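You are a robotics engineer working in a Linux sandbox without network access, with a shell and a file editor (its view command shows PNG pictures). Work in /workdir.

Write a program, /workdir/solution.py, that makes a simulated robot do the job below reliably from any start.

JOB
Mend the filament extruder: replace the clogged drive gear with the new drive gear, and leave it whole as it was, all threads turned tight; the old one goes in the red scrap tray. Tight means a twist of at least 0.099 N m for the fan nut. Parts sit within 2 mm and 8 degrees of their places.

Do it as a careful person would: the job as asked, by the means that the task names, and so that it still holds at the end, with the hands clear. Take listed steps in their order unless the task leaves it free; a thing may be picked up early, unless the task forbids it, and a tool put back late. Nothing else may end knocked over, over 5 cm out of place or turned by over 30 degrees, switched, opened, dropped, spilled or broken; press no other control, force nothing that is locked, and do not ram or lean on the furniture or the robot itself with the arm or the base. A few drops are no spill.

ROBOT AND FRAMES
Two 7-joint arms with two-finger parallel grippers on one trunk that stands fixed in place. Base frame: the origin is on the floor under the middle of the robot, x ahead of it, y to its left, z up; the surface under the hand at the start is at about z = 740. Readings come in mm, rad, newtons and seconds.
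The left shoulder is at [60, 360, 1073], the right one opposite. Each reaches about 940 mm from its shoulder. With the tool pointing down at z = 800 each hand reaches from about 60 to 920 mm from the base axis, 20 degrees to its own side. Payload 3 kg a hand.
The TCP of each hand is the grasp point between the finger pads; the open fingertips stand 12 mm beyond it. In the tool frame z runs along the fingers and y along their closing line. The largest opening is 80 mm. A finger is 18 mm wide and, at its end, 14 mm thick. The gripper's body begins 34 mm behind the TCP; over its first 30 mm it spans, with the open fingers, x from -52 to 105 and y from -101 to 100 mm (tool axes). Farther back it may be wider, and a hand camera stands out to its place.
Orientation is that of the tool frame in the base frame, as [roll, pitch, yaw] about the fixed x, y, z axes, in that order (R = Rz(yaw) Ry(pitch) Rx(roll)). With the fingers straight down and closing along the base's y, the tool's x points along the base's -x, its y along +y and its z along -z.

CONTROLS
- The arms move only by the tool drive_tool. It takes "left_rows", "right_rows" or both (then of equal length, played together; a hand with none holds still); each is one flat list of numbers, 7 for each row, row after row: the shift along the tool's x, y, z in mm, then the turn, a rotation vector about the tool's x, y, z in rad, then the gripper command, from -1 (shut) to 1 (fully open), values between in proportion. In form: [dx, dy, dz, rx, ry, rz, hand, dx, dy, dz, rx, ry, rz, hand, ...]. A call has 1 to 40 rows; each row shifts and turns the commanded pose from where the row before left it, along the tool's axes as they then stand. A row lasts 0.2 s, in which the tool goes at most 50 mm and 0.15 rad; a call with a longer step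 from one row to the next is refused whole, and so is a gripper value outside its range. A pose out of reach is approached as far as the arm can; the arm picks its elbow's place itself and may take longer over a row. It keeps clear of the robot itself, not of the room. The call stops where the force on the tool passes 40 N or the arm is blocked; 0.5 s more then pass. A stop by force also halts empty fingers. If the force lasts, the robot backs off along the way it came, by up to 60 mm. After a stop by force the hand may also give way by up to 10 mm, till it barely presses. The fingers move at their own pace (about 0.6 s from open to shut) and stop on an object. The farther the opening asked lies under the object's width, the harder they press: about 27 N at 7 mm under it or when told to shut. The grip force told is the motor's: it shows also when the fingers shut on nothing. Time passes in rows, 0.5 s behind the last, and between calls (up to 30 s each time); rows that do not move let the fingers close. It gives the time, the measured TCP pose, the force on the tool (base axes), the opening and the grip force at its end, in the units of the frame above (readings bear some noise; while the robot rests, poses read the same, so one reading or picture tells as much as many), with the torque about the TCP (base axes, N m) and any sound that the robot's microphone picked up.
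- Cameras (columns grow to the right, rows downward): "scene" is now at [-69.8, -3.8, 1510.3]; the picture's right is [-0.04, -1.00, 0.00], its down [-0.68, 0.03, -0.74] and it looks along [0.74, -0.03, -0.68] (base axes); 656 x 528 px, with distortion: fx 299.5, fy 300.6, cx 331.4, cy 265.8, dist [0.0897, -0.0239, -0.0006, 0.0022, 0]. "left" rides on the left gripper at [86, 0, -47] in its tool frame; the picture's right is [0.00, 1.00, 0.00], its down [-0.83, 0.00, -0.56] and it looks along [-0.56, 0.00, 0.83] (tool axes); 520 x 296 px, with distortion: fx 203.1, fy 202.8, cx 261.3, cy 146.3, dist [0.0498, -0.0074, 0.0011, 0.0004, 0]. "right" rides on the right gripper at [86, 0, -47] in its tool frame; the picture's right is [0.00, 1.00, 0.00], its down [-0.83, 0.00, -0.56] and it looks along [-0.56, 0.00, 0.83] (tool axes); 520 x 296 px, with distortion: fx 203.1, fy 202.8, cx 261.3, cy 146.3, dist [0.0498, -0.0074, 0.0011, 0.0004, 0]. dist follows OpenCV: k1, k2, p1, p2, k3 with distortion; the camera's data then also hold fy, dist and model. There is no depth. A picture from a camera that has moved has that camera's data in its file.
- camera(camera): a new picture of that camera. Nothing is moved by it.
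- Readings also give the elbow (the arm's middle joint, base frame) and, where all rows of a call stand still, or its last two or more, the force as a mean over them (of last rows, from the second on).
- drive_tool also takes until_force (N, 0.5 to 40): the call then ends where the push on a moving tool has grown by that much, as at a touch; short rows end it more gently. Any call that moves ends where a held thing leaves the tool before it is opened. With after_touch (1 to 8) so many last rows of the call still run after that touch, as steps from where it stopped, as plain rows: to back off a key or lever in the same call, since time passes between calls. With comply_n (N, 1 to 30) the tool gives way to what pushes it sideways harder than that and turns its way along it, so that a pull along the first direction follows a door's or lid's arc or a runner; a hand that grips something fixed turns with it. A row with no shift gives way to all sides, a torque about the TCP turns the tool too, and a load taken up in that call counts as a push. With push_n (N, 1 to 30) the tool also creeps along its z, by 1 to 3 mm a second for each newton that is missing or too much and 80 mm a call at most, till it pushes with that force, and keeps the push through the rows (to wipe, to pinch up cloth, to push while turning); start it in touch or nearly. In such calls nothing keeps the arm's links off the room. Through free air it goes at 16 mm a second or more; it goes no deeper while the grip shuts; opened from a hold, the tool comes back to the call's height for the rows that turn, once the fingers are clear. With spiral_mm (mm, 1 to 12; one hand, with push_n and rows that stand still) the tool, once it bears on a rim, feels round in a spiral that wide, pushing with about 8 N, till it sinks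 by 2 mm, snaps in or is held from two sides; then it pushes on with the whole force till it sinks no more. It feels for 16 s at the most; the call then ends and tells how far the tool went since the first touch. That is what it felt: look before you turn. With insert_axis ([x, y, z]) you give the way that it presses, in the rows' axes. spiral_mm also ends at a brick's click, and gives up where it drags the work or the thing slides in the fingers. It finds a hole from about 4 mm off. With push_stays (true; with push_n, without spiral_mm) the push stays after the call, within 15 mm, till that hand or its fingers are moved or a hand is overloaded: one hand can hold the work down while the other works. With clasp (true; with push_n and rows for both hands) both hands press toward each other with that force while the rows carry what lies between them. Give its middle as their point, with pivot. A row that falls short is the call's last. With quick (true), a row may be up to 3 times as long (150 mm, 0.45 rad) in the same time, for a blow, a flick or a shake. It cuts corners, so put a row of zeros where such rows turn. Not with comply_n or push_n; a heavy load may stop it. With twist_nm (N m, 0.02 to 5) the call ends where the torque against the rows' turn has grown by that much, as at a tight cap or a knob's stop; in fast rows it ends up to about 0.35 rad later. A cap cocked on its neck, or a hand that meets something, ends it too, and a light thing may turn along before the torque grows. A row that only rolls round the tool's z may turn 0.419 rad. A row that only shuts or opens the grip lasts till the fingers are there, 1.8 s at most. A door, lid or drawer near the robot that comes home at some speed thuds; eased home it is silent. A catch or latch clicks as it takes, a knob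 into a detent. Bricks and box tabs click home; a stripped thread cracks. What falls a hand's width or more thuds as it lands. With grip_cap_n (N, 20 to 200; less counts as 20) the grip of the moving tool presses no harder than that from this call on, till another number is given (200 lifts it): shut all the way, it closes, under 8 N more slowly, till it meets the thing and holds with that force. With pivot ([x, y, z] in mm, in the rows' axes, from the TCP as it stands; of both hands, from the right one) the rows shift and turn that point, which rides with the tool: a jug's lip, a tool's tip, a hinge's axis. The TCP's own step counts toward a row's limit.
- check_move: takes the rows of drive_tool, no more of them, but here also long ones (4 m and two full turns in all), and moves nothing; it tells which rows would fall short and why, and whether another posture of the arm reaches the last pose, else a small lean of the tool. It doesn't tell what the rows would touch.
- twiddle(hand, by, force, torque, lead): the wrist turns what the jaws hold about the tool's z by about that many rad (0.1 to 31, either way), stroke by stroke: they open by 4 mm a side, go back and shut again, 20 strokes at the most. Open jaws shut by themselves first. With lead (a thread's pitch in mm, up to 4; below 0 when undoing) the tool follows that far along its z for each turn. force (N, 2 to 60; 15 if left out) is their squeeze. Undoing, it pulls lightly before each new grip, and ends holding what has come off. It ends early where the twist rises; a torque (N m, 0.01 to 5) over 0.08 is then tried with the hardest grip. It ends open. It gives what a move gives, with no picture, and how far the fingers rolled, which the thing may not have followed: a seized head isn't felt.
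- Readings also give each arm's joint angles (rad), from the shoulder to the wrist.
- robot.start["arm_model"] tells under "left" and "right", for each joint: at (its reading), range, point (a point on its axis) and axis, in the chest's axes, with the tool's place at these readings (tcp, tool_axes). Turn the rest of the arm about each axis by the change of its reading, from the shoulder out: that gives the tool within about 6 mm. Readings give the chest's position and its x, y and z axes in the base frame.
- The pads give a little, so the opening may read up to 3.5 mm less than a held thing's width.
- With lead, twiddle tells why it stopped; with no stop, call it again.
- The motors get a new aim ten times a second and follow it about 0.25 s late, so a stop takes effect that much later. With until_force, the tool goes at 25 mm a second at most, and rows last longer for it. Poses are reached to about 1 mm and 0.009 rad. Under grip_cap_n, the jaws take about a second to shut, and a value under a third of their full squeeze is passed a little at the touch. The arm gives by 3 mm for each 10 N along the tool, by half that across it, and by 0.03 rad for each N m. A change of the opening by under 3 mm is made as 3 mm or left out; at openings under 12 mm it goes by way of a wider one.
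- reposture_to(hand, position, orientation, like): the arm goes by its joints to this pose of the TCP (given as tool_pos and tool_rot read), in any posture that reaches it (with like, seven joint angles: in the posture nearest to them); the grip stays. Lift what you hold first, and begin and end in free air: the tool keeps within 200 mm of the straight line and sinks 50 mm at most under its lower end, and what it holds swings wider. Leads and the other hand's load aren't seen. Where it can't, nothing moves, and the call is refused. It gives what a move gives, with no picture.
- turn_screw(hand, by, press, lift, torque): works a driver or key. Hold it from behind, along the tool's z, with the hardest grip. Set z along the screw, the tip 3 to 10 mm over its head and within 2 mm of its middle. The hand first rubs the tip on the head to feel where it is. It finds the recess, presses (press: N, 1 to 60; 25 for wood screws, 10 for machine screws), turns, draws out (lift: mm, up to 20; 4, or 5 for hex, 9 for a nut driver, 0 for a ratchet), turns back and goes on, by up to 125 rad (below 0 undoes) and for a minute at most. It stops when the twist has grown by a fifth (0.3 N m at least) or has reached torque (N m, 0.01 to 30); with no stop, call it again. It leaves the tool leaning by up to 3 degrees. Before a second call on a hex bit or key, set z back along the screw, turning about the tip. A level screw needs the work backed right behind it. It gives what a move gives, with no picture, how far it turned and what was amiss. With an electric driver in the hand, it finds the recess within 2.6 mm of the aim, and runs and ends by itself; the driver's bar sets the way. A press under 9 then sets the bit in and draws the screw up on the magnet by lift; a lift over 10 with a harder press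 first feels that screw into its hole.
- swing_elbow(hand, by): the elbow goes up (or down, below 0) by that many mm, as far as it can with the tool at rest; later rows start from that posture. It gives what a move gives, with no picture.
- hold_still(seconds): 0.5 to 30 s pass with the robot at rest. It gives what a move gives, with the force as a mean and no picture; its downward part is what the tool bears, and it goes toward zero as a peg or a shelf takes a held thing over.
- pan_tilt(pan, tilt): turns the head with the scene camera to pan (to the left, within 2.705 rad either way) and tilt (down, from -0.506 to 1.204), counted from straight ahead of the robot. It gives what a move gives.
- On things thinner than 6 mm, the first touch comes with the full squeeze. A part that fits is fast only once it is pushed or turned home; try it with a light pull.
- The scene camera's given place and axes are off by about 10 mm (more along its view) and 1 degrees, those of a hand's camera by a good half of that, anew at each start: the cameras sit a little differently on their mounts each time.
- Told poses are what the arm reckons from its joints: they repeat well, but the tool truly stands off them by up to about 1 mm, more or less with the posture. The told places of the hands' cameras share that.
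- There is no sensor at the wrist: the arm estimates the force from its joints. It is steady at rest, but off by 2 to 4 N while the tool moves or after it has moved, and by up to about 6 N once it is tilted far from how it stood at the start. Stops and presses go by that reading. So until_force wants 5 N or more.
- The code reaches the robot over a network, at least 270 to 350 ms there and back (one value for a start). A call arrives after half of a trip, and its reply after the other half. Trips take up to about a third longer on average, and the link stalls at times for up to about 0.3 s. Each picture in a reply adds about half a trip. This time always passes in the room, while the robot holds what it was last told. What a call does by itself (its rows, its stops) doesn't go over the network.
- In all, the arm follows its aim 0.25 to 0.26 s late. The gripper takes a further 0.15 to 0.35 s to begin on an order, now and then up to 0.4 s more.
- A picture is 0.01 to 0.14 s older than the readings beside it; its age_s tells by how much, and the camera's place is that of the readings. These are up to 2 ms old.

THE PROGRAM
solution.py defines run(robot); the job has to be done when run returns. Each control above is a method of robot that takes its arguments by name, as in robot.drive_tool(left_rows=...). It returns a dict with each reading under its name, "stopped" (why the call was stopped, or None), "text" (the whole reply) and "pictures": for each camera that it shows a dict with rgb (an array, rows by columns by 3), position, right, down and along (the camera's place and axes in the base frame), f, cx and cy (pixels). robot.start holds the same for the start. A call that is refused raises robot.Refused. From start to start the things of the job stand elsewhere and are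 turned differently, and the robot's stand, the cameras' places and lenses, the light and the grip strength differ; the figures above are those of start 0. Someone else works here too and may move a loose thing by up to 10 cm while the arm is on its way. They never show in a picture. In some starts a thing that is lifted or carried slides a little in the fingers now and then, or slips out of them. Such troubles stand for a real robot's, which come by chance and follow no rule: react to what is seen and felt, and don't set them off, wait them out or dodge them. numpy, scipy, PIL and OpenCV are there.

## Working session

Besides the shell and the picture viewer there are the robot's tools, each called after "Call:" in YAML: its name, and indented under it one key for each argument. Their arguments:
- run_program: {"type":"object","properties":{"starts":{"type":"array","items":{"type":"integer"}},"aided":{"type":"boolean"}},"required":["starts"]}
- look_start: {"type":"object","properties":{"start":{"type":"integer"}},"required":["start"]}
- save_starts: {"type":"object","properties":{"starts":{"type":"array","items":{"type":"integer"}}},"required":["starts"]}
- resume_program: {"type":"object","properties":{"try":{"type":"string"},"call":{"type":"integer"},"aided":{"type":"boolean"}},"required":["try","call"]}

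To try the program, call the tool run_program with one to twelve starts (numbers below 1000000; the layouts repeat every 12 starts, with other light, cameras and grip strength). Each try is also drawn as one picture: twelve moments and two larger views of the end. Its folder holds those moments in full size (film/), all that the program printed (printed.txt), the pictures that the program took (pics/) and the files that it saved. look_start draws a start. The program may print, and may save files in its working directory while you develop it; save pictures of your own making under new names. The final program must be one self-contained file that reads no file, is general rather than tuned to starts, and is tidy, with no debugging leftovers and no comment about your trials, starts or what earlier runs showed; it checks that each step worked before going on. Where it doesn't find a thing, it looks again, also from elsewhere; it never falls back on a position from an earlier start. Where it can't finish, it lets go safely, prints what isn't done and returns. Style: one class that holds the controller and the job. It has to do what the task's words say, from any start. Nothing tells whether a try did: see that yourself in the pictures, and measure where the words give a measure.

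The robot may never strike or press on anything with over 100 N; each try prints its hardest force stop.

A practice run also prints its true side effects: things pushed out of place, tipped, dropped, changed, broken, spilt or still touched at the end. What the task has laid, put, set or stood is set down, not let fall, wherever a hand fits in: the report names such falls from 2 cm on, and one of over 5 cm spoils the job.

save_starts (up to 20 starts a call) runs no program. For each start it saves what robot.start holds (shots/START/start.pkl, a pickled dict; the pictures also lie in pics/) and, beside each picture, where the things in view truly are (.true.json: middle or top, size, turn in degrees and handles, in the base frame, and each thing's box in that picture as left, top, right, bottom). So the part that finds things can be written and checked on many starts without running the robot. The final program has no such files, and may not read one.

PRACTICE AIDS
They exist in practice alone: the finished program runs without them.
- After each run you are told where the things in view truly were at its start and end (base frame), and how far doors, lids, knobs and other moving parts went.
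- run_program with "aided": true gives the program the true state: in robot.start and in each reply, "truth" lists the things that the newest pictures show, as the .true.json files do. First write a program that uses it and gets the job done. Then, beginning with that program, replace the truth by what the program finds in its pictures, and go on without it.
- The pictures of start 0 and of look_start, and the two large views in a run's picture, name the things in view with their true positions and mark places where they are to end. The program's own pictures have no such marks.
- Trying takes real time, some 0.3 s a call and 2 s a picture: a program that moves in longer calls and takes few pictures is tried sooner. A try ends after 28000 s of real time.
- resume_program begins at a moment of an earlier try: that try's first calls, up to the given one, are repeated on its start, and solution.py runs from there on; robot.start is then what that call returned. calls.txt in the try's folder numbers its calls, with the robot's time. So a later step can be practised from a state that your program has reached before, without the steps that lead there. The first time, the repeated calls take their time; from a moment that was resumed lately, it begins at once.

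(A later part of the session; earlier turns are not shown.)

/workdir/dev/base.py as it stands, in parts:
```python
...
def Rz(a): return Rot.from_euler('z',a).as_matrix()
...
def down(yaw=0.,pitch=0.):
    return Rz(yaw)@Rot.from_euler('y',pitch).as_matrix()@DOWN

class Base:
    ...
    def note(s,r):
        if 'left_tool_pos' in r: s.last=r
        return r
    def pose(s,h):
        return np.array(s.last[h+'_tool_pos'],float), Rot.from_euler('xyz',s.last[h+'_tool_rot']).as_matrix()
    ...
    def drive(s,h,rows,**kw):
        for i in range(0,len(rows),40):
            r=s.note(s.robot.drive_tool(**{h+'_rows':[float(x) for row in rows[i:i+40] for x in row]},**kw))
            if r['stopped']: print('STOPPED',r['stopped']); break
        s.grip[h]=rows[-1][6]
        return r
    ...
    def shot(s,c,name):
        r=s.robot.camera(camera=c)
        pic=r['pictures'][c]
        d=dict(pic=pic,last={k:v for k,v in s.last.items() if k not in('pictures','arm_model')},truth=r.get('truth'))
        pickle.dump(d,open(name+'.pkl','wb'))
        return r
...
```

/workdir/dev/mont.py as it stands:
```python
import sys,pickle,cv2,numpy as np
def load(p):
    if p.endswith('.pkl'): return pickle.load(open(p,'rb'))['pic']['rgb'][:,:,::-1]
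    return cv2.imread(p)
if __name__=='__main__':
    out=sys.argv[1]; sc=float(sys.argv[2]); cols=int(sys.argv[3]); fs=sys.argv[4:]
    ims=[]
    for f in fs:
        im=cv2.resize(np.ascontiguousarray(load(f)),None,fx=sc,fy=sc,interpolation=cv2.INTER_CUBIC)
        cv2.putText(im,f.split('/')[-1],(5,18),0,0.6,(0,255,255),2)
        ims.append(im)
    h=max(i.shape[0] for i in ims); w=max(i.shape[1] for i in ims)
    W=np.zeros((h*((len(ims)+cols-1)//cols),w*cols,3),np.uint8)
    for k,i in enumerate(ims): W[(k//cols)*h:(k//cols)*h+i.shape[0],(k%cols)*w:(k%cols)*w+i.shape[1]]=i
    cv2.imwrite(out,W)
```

View /workdir/pics/m1.png

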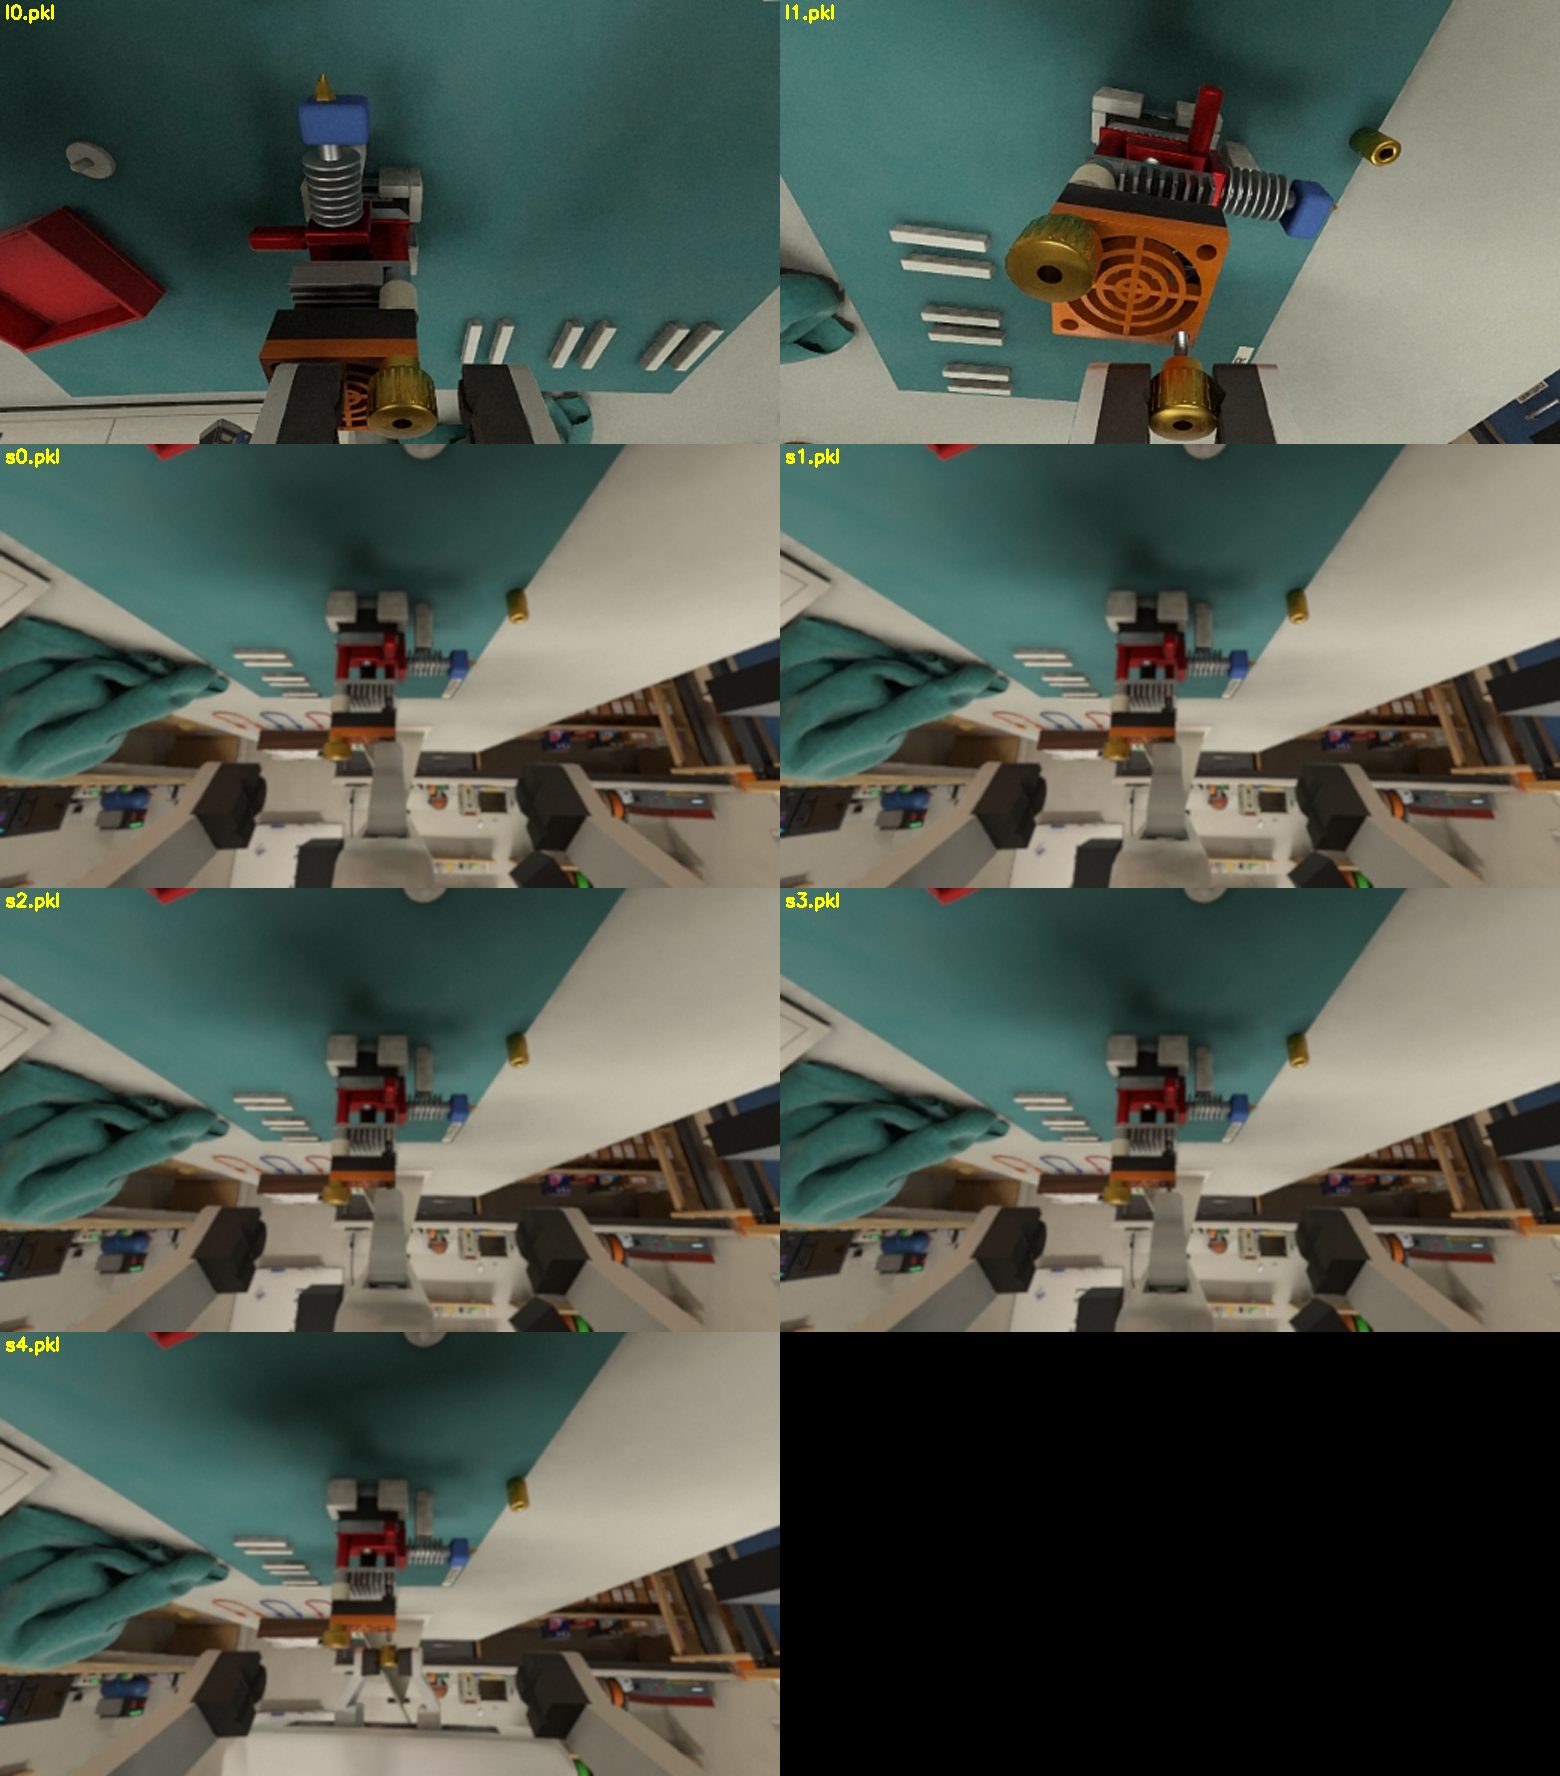

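```bash
cd /workdir; ls -la --time-style=full-iso runs/002_start0 runs/003_start0 | cut -c30-; python3 dev/mont.py pics/m2.png 0.75 4 shots/{0,1,2,3,4,5,6,7,8,9,10,11}/pics/000_{left,right}.png
```

```text
096 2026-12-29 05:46:10.757222166 +0000 .
096 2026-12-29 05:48:10.449227214 +0000 ..
034 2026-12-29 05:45:18.960321566 +0000 a0.pkl
145 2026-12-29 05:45:21.131018789 +0000 a1.pkl
271 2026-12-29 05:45:23.725773145 +0000 a2.pkl
265 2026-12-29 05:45:27.924849088 +0000 a3.pkl
277 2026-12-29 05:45:30.281026483 +0000 a4.pkl
144 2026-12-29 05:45:36.652809421 +0000 a5.pkl
549 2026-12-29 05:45:38.680049261 +0000 a6.pkl
215 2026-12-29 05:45:42.597220978 +0000 a7.pkl
251 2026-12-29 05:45:44.974736183 +0000 a8.pkl
881 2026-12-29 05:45:50.570930496 +0000 b0.pkl
682 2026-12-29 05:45:54.669221487 +0000 b1.pkl
556 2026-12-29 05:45:56.338139501 +0000 b2.pkl
535 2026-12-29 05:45:58.884626502 +0000 b3.pkl
797 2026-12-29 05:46:04.712183280 +0000 b4.pkl
642 1970-01-01 00:00:00.000000000 +0000 calls.txt
096 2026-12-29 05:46:10.721222164 +0000 film
884 1970-01-01 00:00:00.000000000 +0000 film.png
096 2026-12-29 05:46:04.688284063 +0000 pics
316 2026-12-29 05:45:18.960321566 +0000 printed.txt
349 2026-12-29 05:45:13.754961533 +0000 solution.py



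096 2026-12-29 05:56:49.629249112 +0000 .
096 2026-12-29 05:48:10.449227214 +0000 ..
290 1970-01-01 00:00:00.000000000 +0000 calls.txt
096 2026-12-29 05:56:49.553249109 +0000 film
362 1970-01-01 00:00:00.000000000 +0000 film.png
268 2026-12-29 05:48:23.029227745 +0000 l0.pkl
696 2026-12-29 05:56:23.134298250 +0000 l1.pkl
096 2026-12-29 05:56:23.119046299 +0000 pics
476 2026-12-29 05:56:22.037247948 +0000 printed.txt
268 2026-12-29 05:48:22.248671224 +0000 s0.pkl
759 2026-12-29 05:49:54.960088046 +0000 s1.pkl
764 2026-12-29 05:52:29.137942113 +0000 s2.pkl
768 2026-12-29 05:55:00.618116700 +0000 s3.pkl
696 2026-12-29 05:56:22.037247948 +0000 s4.pkl
348 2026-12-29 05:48:10.459253702 +0000 solution.py
```

View /workdir/pics/m2.png

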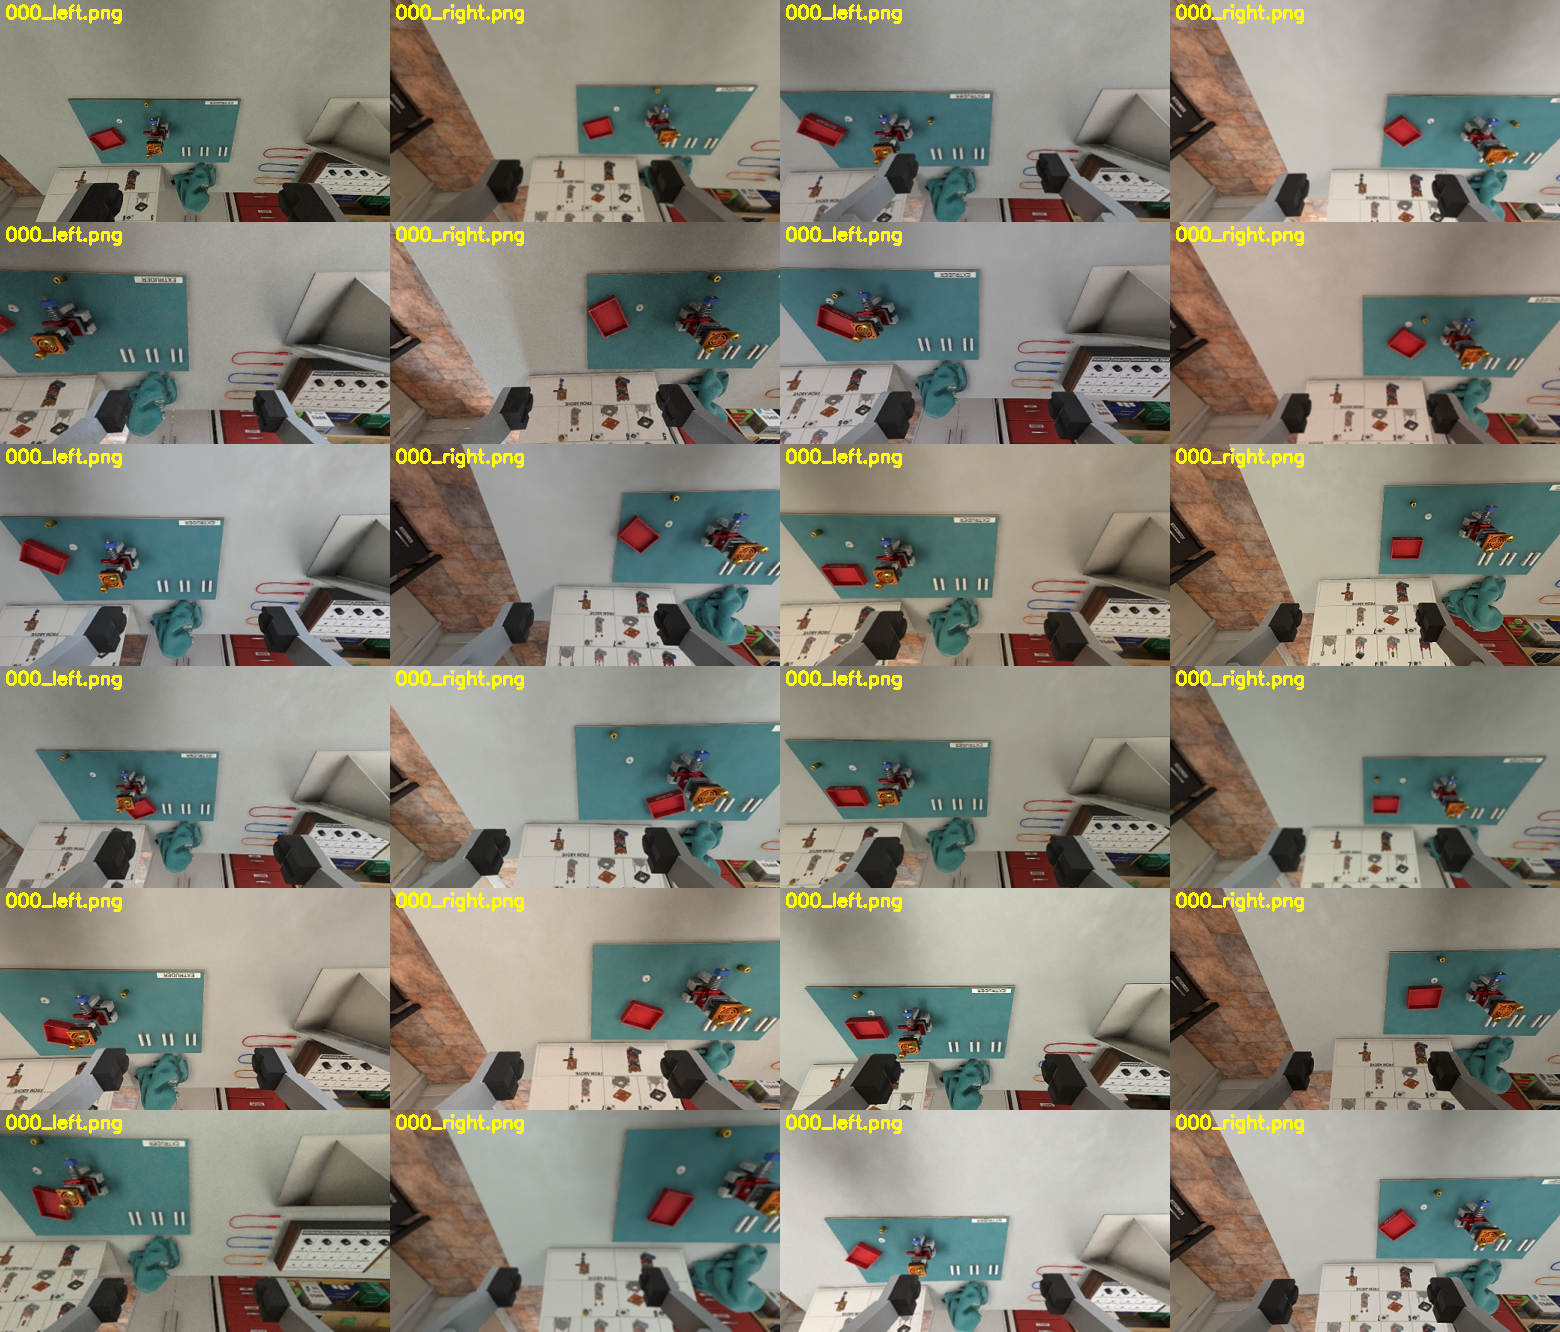

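```bash
cd /workdir; cat > dev/exp3.py <<'E'
def run(robot):
    b=Base(robot)
    T={t['name']:t for t in robot.start['truth']}
    C=np.array(T['heat sink']['centre']); C[2]=0
    Z=lambda z:np.array([0,0,z])
    cmd={h:b.pose(h) for h in('left','right')}
    def go(h,p,R,step=45,grip=None,tail=0,tag=''):
        rows=b.rows(h,np.array(p,float),R,step,grip,frm=cmd[h])
        rows+= [[0]*6+[rows[-1][6]]]*tail
        b.drive(h,rows); cmd[h]=(np.array(p,float),R); err(h,tag)
    def err(h,tag=''):
        p,R=b.pose(h); print(tag,h,'t',b.last['time'],'e',np.round(p-cmd[h][0],1),np.round(1000*Rot.from_matrix(R@cmd[h][1].T).as_rotvec()),'F',b.last[h+'_contact_force'],'T',b.last[h+'_torque'],'q',b.last[h+'_joint angles'])
    def view(h,name,yaw,back,side,z,pitch=0.,grip=None):
        R=down(yaw,pitch)
        go(h,C+Rz(yaw)@np.array([-back,side,0])+Z(z),R,tail=2,grip=grip,tag=name); b.shot(h,name)
    go('right',[450,-330,1050],down())
    view('left','v0',0,90,0,1000)
    view('left','v1',0,30,0,900)
    view('left','v2',1.0,20,0,890,grip=0.)
    view('left','v3',1.0,30,55,900)
    view('left','v4',-1.0,30,-55,900,grip=-0.6)
    view('left','v5',-1.0,0,0,890)
    view('left','v6',-2.0,20,0,890,grip=1)
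    view('left','v7',0,-10,0,900,pitch=0.35)
    view('left','v8',0,40,0,890,pitch=-0.35)
    go('left',C+[15.5,-15.5,900],down(),tag='B')
    for i in range(2):
        b.note(robot.hold_still(seconds=0.5)); err('left','hold')
    for d in ([0.5,0,0],[0.5,0,0],[-0.5,0,0],[-0.5,0,0],[0,0.5,0],[0,-0.5,0],[0,0,-0.5],[0,0,0.5],[0,0,-20],[0,0,20]):
        go('left',cmd['left'][0]+d,down(),step=10,tag=str(d))
    go('left',[450,330,1050],down())
    view('right','w0',0.6,150,0,980)
    view('right','w1',0.6,70,0,900,grip=0.)
    view('right','w2',1.6,70,0,900,grip=-0.6)
    view('right','w3',-0.2,80,-60,900)
E
cat dev/base.py dev/exp3.py > solution.py
```

```text
(no output)
```

Call:
run_program:
  starts: [0,1,2,7]
  aided: true

```text
start 0: the program ran to its end; ended at 61 s after 41 calls; force stops 0; side effects: none; picture: runs/004_start0/film.png
truly, at the start (base frame, mm): new drive gear middle [662.0, 105.0, 758.0], turned -27.0 degrees; heat sink middle [765.0, 130.0, 816.0], turned -90.0 degrees; cooling fan middle [765.0, 130.0, 837.0], turned -90.0 degrees; fan guard middle [765.0, 130.0, 844.0], turned -90.0 degrees; fan nut middle [780.0, 114.0, 853.0], turned -90.0 degrees; fan nut middle [749.0, 145.0, 853.0], turned -90.0 degrees; red scrap tray top [809.0, -56.0, 752.0], turned 110.0 degrees; scrap tray middle [809.0, -56.0, 759.0], turned 110.0 degrees
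truly, at the end (base frame, mm): new drive gear middle [662.0, 105.0, 758.0], turned -27.0 degrees; heat sink middle [765.0, 130.0, 816.0], turned -90.0 degrees; nylon spacer middle [749.0, 145.0, 827.0], turned -90.0 degrees; cooling fan middle [765.0, 130.0, 837.0], turned -90.0 degrees; fan guard middle [765.0, 130.0, 844.0], turned -90.0 degrees; fan nut middle [780.0, 114.0, 853.0], turned -90.0 degrees; fan nut middle [749.0, 145.0, 853.0], turned -90.0 degrees; clogged drive gear middle [765.0, 130.0, 799.0], turned -90.0 degrees; red scrap tray top [809.0, -56.0, 752.0], turned 110.0 degrees; extruder motor middle [740.0, 119.0, 801.0], turned -90.0 degrees; teal kit board middle [805.0, 130.0, 762.0], turned -90.0 degrees; scrap tray middle [809.0, -56.0, 759.0], turned 110.0 degrees; red patch lead middle [901.0, 577.0, 742.0]; red plug middle [878.0, 666.0, 745.0], turned -179.0 degrees; patch chart middle [749.0, 865.0, 873.0], turned 90.0 degrees; band t-shirt middle [1076.0, 250.0, 775.0], its own corners (two of the hem, then the upper outer ends) [[995.0, 255.0, 742.0], [1071.0, 273.0, 741.0], [1092.0, 152.0, 741.0], [1015.0, 323.0, 743.0]], the middle of its top edge [1168.0, 198.0, 742.0], 17% lying open
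.0 e [-11.3   5.9   0.1] [-101.  -71. -591.] F [-1.7, -1.0, -0.6] T [-0.08, -0.13, 0.01] q [0.173, 0.782, 0.182, 1.379, -0.033, 0.918, -0.278]
[0.5, 0, 0] left t 35.0 e [-11.7   5.9   0.1] [-101.  -71. -591.] F [-1.7, -0.9, -0.6] T [-0.09, -0.13, 0.0] q [0.173, 0.782, 0.182, 1.379, -0.033, 0.918, -0.278]
[0.5, 0, 0] left t 36.0 e [-11.2   5.1  -0.2] [-103.  -71. -592.] F [-2.1, -1.1, -0.2] T [0.02, -0.2, -0.02] q [0.173, 0.787, 0.18, 1.372, -0.033, 0.922, -0.276]
[-0.5, 0, 0] left t 37.1 e [-10.6   6.2  -0.2] [-101.  -71. -592.] F [-1.6, -1.4, -0.5] T [0.08, -0.29, -0.04] q [0.173, 0.785, 0.18, 1.374, -0.033, 0.92, -0.278]
[-0.5, 0, 0] left t 38.1 e [-11.2   5.9  -0.1] [-101.  -73. -592.] F [-1.0, -1.0, -1.0] T [0.07, -0.18, -0.01] q [0.173, 0.782, 0.182, 1.381, -0.033, 0.916, -0.278]
[0, 0.5, 0] left t 39.1 e [-11.3   5.4  -0.3] [-101.  -71. -592.] F [-1.0, -0.9, -0.7] T [0.07, -0.19, 0.0] q [0.173, 0.782, 0.182, 1.379, -0.033, 0.918, -0.278]
[0, -0.5, 0] left t 40.1 e [-11.3   5.9  -0.3] [-101.  -73. -592.] F [-1.0, -1.0, -0.8] T [0.08, -0.19, 0.0] q [0.173, 0.782, 0.182, 1.381, -0.033, 0.918, -0.278]
[0, 0, -0.5] left t 41.1 e [-11.3   6.   -0.9] [-103.  -71. -593.] F [-0.6, -0.8, -0.6] T [0.08, -0.08, 0.01] q [0.173, 0.784, 0.18, 1.381, -0.033, 0.916, -0.278]
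[0, 0, 0.5] left t 42.1 e [-11.2   6.1  -0.2] [-101.  -73. -592.] F [-0.6, -1.1, -0.7] T [0.23, -0.14, 0.08] q [0.173, 0.782, 0.182, 1.381, -0.033, 0.918, -0.278]
[0, 0, -20] left t 43.3 e [-10.5   3.6  -0.9] [-103.  -71. -592.] F [-1.2, -0.2, 1.8] T [0.05, 0.11, 0.09] q [0.178, 0.817, 0.178, 1.374, -0.037, 0.89, -0.274]
[0, 0, 20] left t 44.5 e [-11.4   5.8  -0.4] [-101.  -73. -592.] F [-0.4, 0.4, -0.9] T [-0.07, -0.19, 0.23] q [0.173, 0.782, 0.182, 1.381, -0.033, 0.916, -0.278]
 left t 47.4 e [160.9 168.7 -49.5] [-104.  -73. -594.] F [0.5, -1.9, -0.5] T [0.18, 0.09, 0.13] q [-0.344, 0.136, 0.068, 2.091, 0.147, 0.915, -0.96]
w0 right t 51.3 e [-0.1  0.5 -0.3] [ 1. -2.  1.] F [1.5, 2.2, 0.5] T [-0.1, 0.18, 0.01] q [0.485, 0.585, 0.159, 1.473, -0.098, 1.087, 0.063]
w1 right t 53.6 e [-0.2 -0.5 -0.6] [ 1. -2.  1.] F [1.3, 1.5, -0.3] T [0.07, 0.22, 0.08] q [0.538, 1.021, 0.134, 0.927, -0.122, 1.199, 0.051]
w2 right t 56.0 e [-25.9  12.2  -1.1] [   2.   -1. -415.] F [1.4, -0.1, -1.0] T [0.2, 0.16, 0.18] q [0.518, 1.288, 0.185, 0.442, -0.178, 1.417, -0.588]
w3 right t 60.3 e [-7.2 47.  -0.6] [  -1.   -2. -415.] F [0.3, 0.9, 1.0] T [0.04, 0.04, 0.21] q [0.674, 0.984, 0.017, 0.983, -0.017, 1.173, 1.304]

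start 1: the program ran to its end; ended at 61 s after 41 calls; force stops 0; side effects: none; picture: runs/004_start1/film.png
truly, at the start (base frame, mm): new drive gear middle [735.0, 122.0, 758.0], turned 157.0 degrees; heat sink middle [765.0, 30.0, 816.0], turned -90.0 degrees; nylon spacer middle [780.0, 14.0, 827.0], turned -90.0 degrees; nylon spacer middle [749.0, 45.0, 827.0], turned -90.0 degrees; cooling fan middle [765.0, 30.0, 837.0], turned -90.0 degrees; fan guard middle [765.0, 30.0, 844.0], turned -90.0 degrees; fan nut middle [780.0, 14.0, 853.0], turned -90.0 degrees; fan nut middle [749.0, 45.0, 853.0], turned -90.0 degrees; red scrap tray top [769.0, -177.0, 752.0], turned -134.0 degrees; scrap tray middle [769.0, -177.0, 759.0], turned -134.0 degrees; extruder motor middle [740.0, 19.0, 801.0], turned -90.0 degrees; teal kit board middle [805.0, 30.0, 762.0], turned -90.0 degrees
truly, at the end (base frame, mm): new drive gear middle [735.0, 122.0, 758.0], turned 157.0 degrees; heat sink middle [765.0, 30.0, 816.0], turned -90.0 degrees; nylon spacer middle [780.0, 14.0, 827.0], turned -90.0 degrees; nylon spacer middle [749.0, 45.0, 827.0], turned -90.0 degrees; cooling fan middle [765.0, 30.0, 837.0], turned -90.0 degrees; fan guard middle [765.0, 30.0, 844.0], turned -90.0 degrees; fan nut middle [780.0, 14.0, 853.0], turned -90.0 degrees; fan nut middle [749.0, 45.0, 853.0], turned -90.0 degrees; clogged drive gear middle [765.0, 30.0, 799.0], turned -90.0 degrees; red scrap tray top [769.0, -177.0, 752.0], turned -134.0 degrees; extruder motor middle [740.0, 19.0, 801.0], turned -90.0 degrees; teal kit board middle [805.0, 30.0, 762.0], turned -90.0 degrees; scrap tray middle [769.0, -177.0, 759.0], turned -134.0 degrees;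 band t-shirt middle [1076.0, 150.0, 775.0], its own corners (two of the hem, then the upper outer ends) [[995.0, 154.0, 742.0], [1071.0, 173.0, 741.0], [1092.0, 51.0, 741.0], [1015.0, 223.0, 743.0]], the middle of its top edge [1168.0, 97.0, 742.0], 17% lying open; blue patch lead middle [994.0, 477.0, 742.0]; orange patch lead middle [1090.0, 477.0, 742.0]
 -4.4] [ -230.  -153. -1325.] F [0.7, 0.1, -0.8] T [-0.14, 0.25, -0.07] q [0.099, 0.909, 0.428, 1.246, -0.106, 0.962, -0.915]
[0.5, 0, 0] left t 34.4 e [-22.6  20.9  -4.3] [ -230.  -153. -1323.] F [1.2, -0.1, -0.1] T [-0.14, 0.3, -0.08] q [0.099, 0.909, 0.428, 1.244, -0.106, 0.962, -0.913]
[0.5, 0, 0] left t 35.5 e [-23.3  20.4  -4.4] [ -230.  -153. -1325.] F [0.9, 0.3, 0.3] T [-0.16, 0.2, -0.11] q [0.101, 0.911, 0.428, 1.244, -0.106, 0.963, -0.913]
[-0.5, 0, 0] left t 36.6 e [-22.8  20.4  -4.4] [ -230.  -153. -1325.] F [0.9, 0.4, 0.2] T [-0.16, 0.2, -0.11] q [0.101, 0.911, 0.428, 1.244, -0.106, 0.963, -0.913]
[-0.5, 0, 0] left t 37.7 e [-22.2  21.5  -4.3] [ -230.  -153. -1325.] F [0.5, -0.7, 0.5] T [0.0, 0.17, -0.02] q [0.099, 0.909, 0.428, 1.246, -0.106, 0.962, -0.915]
[0, 0.5, 0] left t 38.7 e [-22.2  20.9  -4.3] [ -230.  -153. -1325.] F [0.6, -0.7, 0.5] T [0.01, 0.18, -0.02] q [0.099, 0.909, 0.428, 1.246, -0.106, 0.962, -0.915]
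[0, -0.5, 0] left t 39.8 e [-22.2  21.4  -4.3] [ -230.  -153. -1325.] F [0.6, -0.7, 0.5] T [0.01, 0.19, -0.01] q [0.099, 0.909, 0.428, 1.246, -0.106, 0.962, -0.915]
[0, 0, -0.5] left t 40.8 e [-22.2  21.4  -3.8] [ -230.  -153. -1325.] F [0.6, -0.7, 0.5] T [0.01, 0.18, -0.02] q [0.099, 0.909, 0.428, 1.246, -0.106, 0.962, -0.915]
[0, 0, 0.5] left t 41.9 e [-22.2  21.4  -4.3] [ -230.  -153. -1325.] F [0.6, -0.7, 0.5] T [0.01, 0.19, -0.02] q [0.099, 0.909, 0.428, 1.246, -0.106, 0.962, -0.915]
[0, 0, -20] left t 43.1 e [-22.8  16.4  -3.1] [ -230.  -153. -1325.] F [-0.6, -0.4, 0.8] T [0.0, -0.07, 0.14] q [0.112, 0.941, 0.421, 1.239, -0.112, 0.937, -0.911]
[0, 0, 20] left t 44.4 e [-22.   21.1  -3.9] [ -230.  -153. -1325.] F [-0.6, -1.8, 0.8] T [0.05, 0.05, -0.03] q [0.101, 0.909, 0.426, 1.244, -0.105, 0.963, -0.915]
 left t 46.7 e [ 406.9 -112.9 -137.8] [ -230.  -154. -1325.] F [0.3, -0.9, 0.1] T [0.04, 0.12, 0.12] q [0.024, 1.297, 0.374, 0.433, -0.103, 1.421, -1.192]
w0 right t 49.6 e [-0.5 -0.  -1. ] [-3. -2. -0.] F [0.9, 0.9, -1.6] T [-0.23, 0.11, 0.05] q [0.283, 0.422, 0.229, 1.742, -0.117, 0.99, -0.044]
w1 right t 51.9 e [-0.1 -0.1 -0.9] [-3. -2. -0.] F [0.6, -0.4, -0.3] T [-0.05, -0.02, 0.01] q [0.353, 0.782, 0.197, 1.363, -0.169, 1.014, -0.017]
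w2 right t 55.3 e [ 0.5 -0.  -0.5] [-4.  1. -1.] F [-2.1, 0.5, -1.6] T [-0.24, -0.21, 0.05] q [0.23, 0.981, 0.337, 1.037, -0.305, 1.173, -1.052]
w3 right t 59.8 e [ 0.3  0.1 -0.3] [ 3. -4.  1.] F [1.9, -0.5, -1.0] T [0.02, 0.2, -0.06] q [0.466, 0.668, 0.059, 1.545, -0.045, 0.925, 0.738]

start 2: the program ran to its end; ended at 62 s after 41 calls; force stops 0; side effects: none; picture: runs/004_start2/film.png
truly, at the start (base frame, mm): new drive gear middle [616.0, -11.0, 758.0], turned -48.0 degrees; heat sink middle [715.0, -20.0, 816.0], turned -90.0 degrees; nylon spacer middle [730.0, -36.0, 827.0], turned -90.0 degrees; nylon spacer middle [699.0, -5.0, 827.0], turned -90.0 degrees; cooling fan middle [715.0, -20.0, 837.0], turned -90.0 degrees; fan guard middle [715.0, -20.0, 844.0], turned -90.0 degrees; fan nut middle [730.0, -36.0, 853.0], turned -90.0 degrees; fan nut middle [699.0, -5.0, 853.0], turned -90.0 degrees; red scrap tray top [706.0, -225.0, 752.0], turned -152.0 degrees; scrap tray middle [706.0, -225.0, 759.0], turned -152.0 degrees; extruder motor middle [690.0, -31.0, 801.0], turned -90.0 degrees; red patch lead middle [851.0, 427.0, 742.0]; teal kit board middle [755.0, -20.0, 762.0], turned -90.0 degrees; red plug middle [828.0, 516.0, 745.0], turned -179.0 degrees
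truly, at the end (base frame, mm): new drive gear middle [616.0, -11.0, 758.0], turned -48.0 degrees; heat sink middle [715.0, -20.0, 816.0], turned -90.0 degrees; nylon spacer middle [699.0, -5.0, 827.0], turned -90.0 degrees; cooling fan middle [715.0, -20.0, 837.0], turned -90.0 degrees; fan guard middle [715.0, -20.0, 844.0], turned -90.0 degrees; fan nut middle [730.0, -36.0, 853.0], turned -90.0 degrees; fan nut middle [699.0, -5.0, 853.0], turned -90.0 degrees; clogged drive gear middle [715.0, -20.0, 799.0], turned -90.0 degrees; red scrap tray top [706.0, -225.0, 752.0], turned -152.0 degrees; extruder motor middle [690.0, -31.0, 801.0], turned -90.0 degrees; teal kit board middle [755.0, -20.0, 762.0], turned -90.0 degrees; red patch lead middle [851.0, 427.0, 742.0]; scrap tray middle [706.0, -225.0, 759.0], turned -152.0 degrees; red plug middle [828.0, 516.0, 745.0], turned -179.0 degrees; red plug middle [872.0, 516.0, 745.0], turned -168.0 degrees; blue plug middle [923.0, 516.0, 745.0], turned -177.0 degrees

hold left t 34.1 e [-16.   10.1  -1.4] [-160. -103. -908.] F [-0.7, -2.8, -1.4] T [0.01, -0.06, 0.07] q [0.309, 0.813, 0.269, 1.358, -0.054, 0.883, -0.394]
[0.5, 0, 0] left t 35.1 e [-16.5  10.1  -1.4] [-160. -103. -908.] F [-0.7, -2.8, -1.4] T [0.01, -0.06, 0.07] q [0.309, 0.813, 0.269, 1.358, -0.054, 0.883, -0.394]
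[0.5, 0, 0] left t 36.3 e [-16.5   9.8  -1.2] [-160. -103. -908.] F [-0.8, -2.8, -1.1] T [0.06, -0.18, 0.03] q [0.309, 0.817, 0.267, 1.353, -0.054, 0.887, -0.394]
[-0.5, 0, 0] left t 37.4 e [-16.    9.8  -1.2] [-160. -103. -908.] F [-0.8, -2.8, -1.3] T [0.07, -0.18, 0.02] q [0.309, 0.817, 0.267, 1.353, -0.054, 0.887, -0.394]
[-0.5, 0, 0] left t 38.4 e [-16.3  10.1  -1.1] [-161. -105. -909.] F [-0.4, -2.6, -1.4] T [0.04, -0.16, 0.0] q [0.309, 0.812, 0.269, 1.36, -0.054, 0.883, -0.394]
[0, 0.5, 0] left t 39.4 e [-16.1  10.6  -1.3] [-160. -103. -908.] F [-0.6, -3.0, -1.0] T [0.08, -0.15, 0.0] q [0.307, 0.812, 0.269, 1.36, -0.054, 0.883, -0.396]
[0, -0.5, 0] left t 40.5 e [-16.4  10.1  -0.9] [-160. -103. -908.] F [-0.5, -2.5, -1.2] T [0.02, -0.08, 0.04] q [0.309, 0.813, 0.269, 1.358, -0.054, 0.883, -0.394]
[0, 0, -0.5] left t 41.5 e [-16.4  10.3  -1.7] [-160. -103. -908.] F [-0.6, -3.0, -1.4] T [0.15, -0.11, 0.04] q [0.309, 0.815, 0.267, 1.358, -0.054, 0.881, -0.394]
[0, 0, 0.5] left t 42.5 e [-16.3  10.3  -1.2] [-160. -103. -908.] F [-0.9, -3.1, -1.4] T [0.11, -0.2, 0.04] q [0.309, 0.813, 0.269, 1.358, -0.054, 0.883, -0.394]
[0, 0, -20] left t 43.8 e [-15.2   6.9  -1.7] [-160. -103. -908.] F [-0.2, 0.6, -1.9] T [-0.11, -0.01, -0.12] q [0.318, 0.853, 0.264, 1.344, -0.059, 0.859, -0.393]
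[0, 0, 20] left t 45.0 e [-16.3  10.6  -1.9] [-161. -105. -908.] F [1.6, 0.9, -1.9] T [-0.32, 0.12, -0.11] q [0.307, 0.813, 0.269, 1.36, -0.054, 0.881, -0.394]
 left t 48.0 e [376.8 110.9 -82.2] [-163. -104. -909.] F [1.1, -2.1, -0.1] T [0.07, 0.07, 0.02] q [-0.267, 0.871, 0.204, 1.033, 0.033, 1.253, -1.056]
w0 right t 51.4 e [ 0.2 -0.   0. ] [4. 0. 1.] F [1.3, -0.1, 0.4] T [-0.09, 0.02, 0.04] q [0.253, 0.227, 0.202, 2.025, -0.052, 0.894, -0.117]
w1 right t 53.8 e [ 0.1 -0.1  0.3] [-1. -1.  1.] F [1.8, -0.8, -0.7] T [0.06, 0.11, 0.08] q [0.311, 0.565, 0.178, 1.731, -0.127, 0.857, -0.058]
w2 right t 57.1 e [0.4 0.3 0.1] [-2.  2. -1.] F [1.3, 1.2, -0.8] T [-0.25, 0.0, 0.15] q [0.129, 0.714, 0.33, 1.506, -0.262, 0.967, -1.065]
w3 right t 61.5 e [0.2 0.5 0.4] [ 1. -4.  0.] F [1.2, -0.4, -0.5] T [-0.03, -0.02, 0.15] q [0.442, 0.475, 0.047, 1.871, -0.031, 0.794, 0.705]

start 7: the program ran to its end; ended at 60 s after 41 calls; force stops 0; side effects: none; picture: runs/004_start7/film.png
truly, at the start (base frame, mm): new drive gear middle [674.0, -184.0, 758.0], turned -147.0 degrees; heat sink middle [715.0, 30.0, 816.0], turned -90.0 degrees; nylon spacer middle [699.0, 45.0, 827.0], turned -90.0 degrees; cooling fan middle [715.0, 30.0, 837.0], turned -90.0 degrees; fan guard middle [715.0, 30.0, 844.0], turned -90.0 degrees; fan nut middle [730.0, 14.0, 853.0], turned -90.0 degrees; fan nut middle [699.0, 45.0, 853.0], turned -90.0 degrees; red scrap tray top [785.0, -150.0, 752.0], turned -90.0 degrees; extruder motor middle [690.0, 19.0, 801.0], turned -90.0 degrees
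truly, at the end (base frame, mm): new drive gear middle [674.0, -184.0, 758.0], turned -147.0 degrees; heat sink middle [715.0, 30.0, 816.0], turned -90.0 degrees; nylon spacer middle [699.0, 45.0, 827.0], turned -90.0 degrees; cooling fan middle [715.0, 30.0, 837.0], turned -90.0 degrees; fan guard middle [715.0, 30.0, 844.0], turned -90.0 degrees; fan nut middle [730.0, 14.0, 853.0], turned -90.0 degrees; fan nut middle [699.0, 45.0, 853.0], turned -90.0 degrees; clogged drive gear middle [715.0, 30.0, 799.0], turned -90.0 degrees; red scrap tray top [785.0, -150.0, 752.0], turned -90.0 degrees; extruder motor middle [690.0, 19.0, 801.0], turned -90.0 degrees; teal kit board middle [755.0, 30.0, 762.0], turned -90.0 degrees; scrap tray middle [785.0, -150.0, 759.0], turned -90.0 degrees; band t-shirt middle [1026.0, 150.0, 775.0], its own corners (two of the hem, then the upper outer ends) [[945.0, 155.0, 742.0], [1021.0, 173.0, 741.0], [1042.0, 52.0, 741.0], [965.0, 223.0, 743.0]], the middle of its top edge [1118.0, 98.0, 742.0], 17% lying open
03, -0.07, 0.17] q [0.38, 0.801, 0.127, 1.323, -0.086, 0.988, 0.319]
hold left t 33.3 e [-5.1  1.3 -0.3] [ -32.  -23. -194.] F [-0.3, 0.9, -0.3] T [-0.02, -0.05, 0.16] q [0.38, 0.803, 0.127, 1.323, -0.086, 0.988, 0.319]
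[0.5, 0, 0] left t 34.3 e [-4.7  1.3 -0.2] [ -32.  -23. -194.] F [-0.1, -0.2, -0.8] T [0.16, -0.07, 0.14] q [0.38, 0.806, 0.127, 1.318, -0.086, 0.99, 0.319]
[0.5, 0, 0] left t 35.3 e [-5.1  1.2  0. ] [ -32.  -25. -194.] F [-0.2, -0.2, -0.7] T [0.14, -0.04, 0.17] q [0.38, 0.805, 0.127, 1.318, -0.086, 0.99, 0.319]
[-0.5, 0, 0] left t 36.4 e [-4.6  1.2 -0.1] [ -32.  -23. -194.] F [-0.1, -0.3, -0.7] T [0.15, -0.06, 0.15] q [0.38, 0.806, 0.127, 1.318, -0.086, 0.99, 0.319]
[-0.5, 0, 0] left t 37.4 e [-5.1  1.1  0.3] [ -32.  -25. -194.] F [0.3, -0.7, -0.7] T [0.19, 0.02, 0.09] q [0.38, 0.801, 0.127, 1.325, -0.086, 0.988, 0.321]
[0, 0.5, 0] left t 38.4 e [-5.2  0.7  0.1] [ -32.  -23. -194.] F [0.4, -0.8, -0.6] T [0.19, 0.03, 0.09] q [0.38, 0.801, 0.127, 1.323, -0.086, 0.988, 0.319]
[0, -0.5, 0] left t 39.4 e [-5.2  1.2  0.2] [ -32.  -25. -194.] F [0.3, -0.7, -0.7] T [0.18, 0.01, 0.09] q [0.38, 0.801, 0.127, 1.323, -0.086, 0.988, 0.319]
[0, 0, -0.5] left t 40.5 e [-5.2  1.2  0.7] [ -32.  -25. -194.] F [0.4, -0.8, -0.7] T [0.18, 0.04, 0.09] q [0.38, 0.801, 0.127, 1.323, -0.086, 0.988, 0.319]
[0, 0, 0.5] left t 41.5 e [-5.2  1.2  0.2] [ -32.  -25. -194.] F [0.3, -0.7, -0.6] T [0.19, 0.01, 0.11] q [0.38, 0.801, 0.127, 1.323, -0.086, 0.988, 0.319]
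[0, 0, -20] left t 42.7 e [-4.1  0.1  0.4] [ -32.  -25. -194.] F [0.3, 0.2, 1.9] T [0.07, 0.0, -0.08] q [0.384, 0.834, 0.126, 1.318, -0.087, 0.96, 0.321]
[0, 0, 20] left t 43.9 e [-4.6  1.4 -0.2] [ -32.  -23. -194.] F [2.6, 1.6, 0.2] T [-0.1, 0.17, -0.12] q [0.38, 0.803, 0.127, 1.321, -0.084, 0.988, 0.319]
 left t 47.1 e [ 58.4  56.1 -19.1] [ -35.  -28. -194.] F [2.2, 2.6, 0.7] T [-0.18, -0.02, -0.06] q [-0.017, -0.257, -0.052, 2.468, 0.035, 0.908, -0.284]
w0 right t 49.9 e [ 0.   0.2 -0.9] [1. 1. 1.] F [-0.7, -0.8, -0.6] T [0.0, 0.12, 0.02] q [0.328, 0.295, 0.206, 1.93, -0.073, 0.923, -0.03]
w1 right t 52.2 e [-0.1  0.1 -0.6] [ 2. -1. -1.] F [1.1, -1.3, 0.2] T [0.08, 0.12, 0.15] q [0.379, 0.635, 0.18, 1.613, -0.134, 0.904, 0.009]
w2 right t 55.5 e [ 0.5 -0.1 -0.4] [-3.  4.  2.] F [1.3, 0.4, 0.1] T [-0.12, 0.21, -0.17] q [0.208, 0.787, 0.332, 1.382, -0.276, 1.025, -1.007]
w3 right t 59.8 e [ 0.   0.2 -0.6] [2. 3. 4.] F [3.2, -0.1, -0.3] T [0.0, 0.29, -0.02] q [0.506, 0.543, 0.051, 1.758, -0.028, 0.841, 0.764]
```

```bash
cd /workdir; ls -la --time-style=full-iso runs/*/v0.pkl runs/*/w3.pkl | cut -c30-; cat runs/*5_start1/printed.txt
```

```text
17 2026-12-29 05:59:30.000790727 +0000 runs/004_start0/v0.pkl
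63 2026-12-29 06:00:24.231156696 +0000 runs/004_start0/w3.pkl
10 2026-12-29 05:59:28.761685631 +0000 runs/004_start1/v0.pkl
74 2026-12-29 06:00:22.485887997 +0000 runs/004_start1/w3.pkl
78 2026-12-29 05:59:29.563190554 +0000 runs/004_start2/v0.pkl
59 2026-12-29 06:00:23.870713858 +0000 runs/004_start2/w3.pkl
31 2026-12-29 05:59:28.354157569 +0000 runs/004_start7/v0.pkl
46 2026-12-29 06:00:20.995364381 +0000 runs/004_start7/w3.pklcat: 'runs/*5_start1/printed.txt': No such file or directory
```

```bash
cd /workdir; head -12 runs/004_start1/printed.txt; head -11 runs/004_start7/printed.txt; python3 - <<'E'
import pickle
for n in ('v5','v6','v7'):
    print(pickle.load(open(f'/workdir/runs/004_start7/{n}.pkl','rb'))['last']['text'].split('head pan')[1], [l for l in pickle.load(open(f'/workdir/runs/004_start7/{n}.pkl','rb'))['last']['text'].split('\n') if 'allow' in l])
E
```

```text
 right t 1.5 e [ 0.1 -0.1  0.3] [ 2. -3. -2.] F [0.7, 0.5, -1.8] T [-0.11, 0.13, -0.1] q [0.045, -0.459, 0.03, 2.594, 0.017, 1.002, 0.065]
v0 left t 4.0 e [0.5 0.6 0.2] [-1.  2. -0.] F [-1.0, -0.3, -0.8] T [-0.27, 0.06, -0.03] q [0.316, 0.536, 0.22, 1.508, -0.122, 1.114, 0.56]
v1 left t 6.3 e [0.6 0.8 0.1] [-1.  2. -0.] F [-0.7, 0.4, -1.1] T [-0.06, 0.04, 0.09] q [0.328, 0.84, 0.182, 1.255, -0.152, 1.061, 0.525]
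v2 left t 9.8 e [0.  0.7 0.5] [ 4. -2. -1.] F [-1.1, 0.9, 1.4] T [-0.12, -0.03, 0.08] q [0.463, 0.955, 0.003, 1.059, -0.007, 1.126, 1.464]
v3 left t 12.0 e [-0.5  0.6  0.5] [ 4. -2. -1.] F [0.2, 0.1, 0.1] T [0.03, 0.07, -0.1] q [0.468, 0.712, 0.002, 1.466, -0.007, 0.963, 1.471]
v4 left t 16.8 e [-0.4  0.5 -0.3] [ 2. -3.  3.] F [-2.0, 0.6, 0.3] T [-0.2, -0.07, -0.07] q [0.22, 0.759, 0.342, 1.433, -0.281, 0.997, -0.368]
v5 left t 19.0 e [0.  0.3 0.1] [ 2. -3.  3.] F [-0.9, -0.4, 1.0] T [0.0, 0.02, -0.04] q [0.26, 0.993, 0.309, 1.03, -0.286, 1.154, -0.445]
v6 left t 22.5 e [0.3 0.3 0.7] [ 6. -1.  3.] F [-1.3, -0.3, 0.5] T [-0.12, -0.02, 0.0] q [0.164, 1.023, 0.445, 1.018, -0.414, 1.182, -1.426]
v7 left t 25.3 e [-3.4 14.6 -7. ] [ -235.  -153. -1321.] F [0.1, -1.6, -1.1] T [0.07, 0.13, 0.07] q [0.358, 1.236, 0.22, 0.531, -0.237, 1.518, -0.871]
v8 left t 28.3 e [ 34.6  58.4 -18.9] [ -234.  -152. -1326.] F [0.4, -1.0, -0.3] T [-0.04, 0.08, -0.1] q [-0.232, 0.918, 0.663, 1.538, 0.112, 0.628, -1.239]
B left t 30.6 e [-21.7  21.1  -4.4] [ -230.  -153. -1323.] F [0.2, -0.6, -0.5] T [-0.13, 0.15, -0.03] q [0.101, 0.911, 0.426, 1.243, -0.106, 0.963, -0.913]
hold left t 31.9 e [-22.2  21.4  -4.5] [ -230.  -153. -1325.] F [0.6, 0.1, -0.8] T [-0.14, 0.24, -0.08] q [0.099, 0.909, 0.428, 1.246, -0.106, 0.962, -0.915]
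 right t 1.3 e [-0.4  0.   0. ] [ 4. -0. -0.] F [0.6, 0.9, -0.4] T [-0.17, 0.13, 0.0] q [0.091, -0.457, -0.014, 2.594, -0.003, 1.005, 0.079]
v0 left t 3.7 e [-0.3 -0.6 -0.5] [ 0. -0. -2.] F [0.7, 1.4, -0.6] T [-0.14, -0.05, 0.08] q [0.314, 0.394, 0.246, 1.73, -0.11, 1.03, 0.597]
v1 left t 6.0 e [ 0.2 -0.3 -0.2] [ 0. -0. -2.] F [1.5, 1.5, 2.5] T [-0.07, -0.05, 0.14] q [0.323, 0.682, 0.201, 1.536, -0.157, 0.941, 0.572]
v2 left t 9.3 e [0.1 0.  0.5] [5. 4. 2.] F [2.2, 1.1, 0.6] T [-0.07, -0.02, 0.09] q [0.485, 0.771, 0.012, 1.388, -0.014, 0.99, 1.504]
v3 left t 11.4 e [-0.3 -0.3  0.5] [ 3. -3.  2.] F [2.3, 2.4, 1.3] T [-0.2, 0.03, 0.1] q [0.492, 0.576, 0.014, 1.698, -0.012, 0.867, 1.513]
v4 left t 16.1 e [-0.3 -0.3  0.2] [2. 1. 1.] F [0.5, 0.7, 0.7] T [-0.02, -0.13, -0.03] q [0.209, 0.625, 0.356, 1.667, -0.265, 0.899, -0.328]
v5 left t 18.2 e [0.  0.2 0.1] [2. 1. 1.] F [2.1, 0.6, -0.9] T [-0.05, 0.01, -0.11] q [0.227, 0.805, 0.325, 1.377, -0.278, 1.007, -0.391]
v6 left t 21.5 e [ 0.2 -0.3  0.5] [-2. -1. -2.] F [0.9, 0.8, 1.3] T [0.1, 0.02, 0.05] q [0.086, 0.84, 0.485, 1.374, -0.417, 1.028, -1.353]
v7 left t 25.6 e [-1.5  1.7 -0.7] [ -36.  -29. -192.] F [-0.1, 0.9, 0.5] T [-0.03, -0.2, 0.15] q [0.382, 1.299, 0.208, 0.382, -0.087, 1.768, 0.265]
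v8 left t 28.8 e [-1.1 10.9 -2.1] [ -34.  -24. -196.] F [0.8, 0.5, 1.0] T [-0.02, 0.2, 0.0] q [0.473, 0.543, -0.002, 1.93, -0.244, 0.305, 0.503]
B left t 30.6 e [-5.2  1.5 -0.5] [ -33.  -20. -194.] F [0.2, 1.4, 0.1] T [-0.06, -0.03, 0.11] q [0.38, 0.805, 0.129, 1.319, -0.084, 0.993, 0.319]
, tilt: [-0.082, 0.813] ["left joints allow a turn about the tool's z of: [3.491, -2.793]"]
, tilt: [-0.082, 0.813] ["left joints allow a turn about the tool's z of: [2.443, -3.84]"]
, tilt: [-0.082, 0.813] ["left joints allow a turn about the tool's z of: [4.014, -1.745]"]
```

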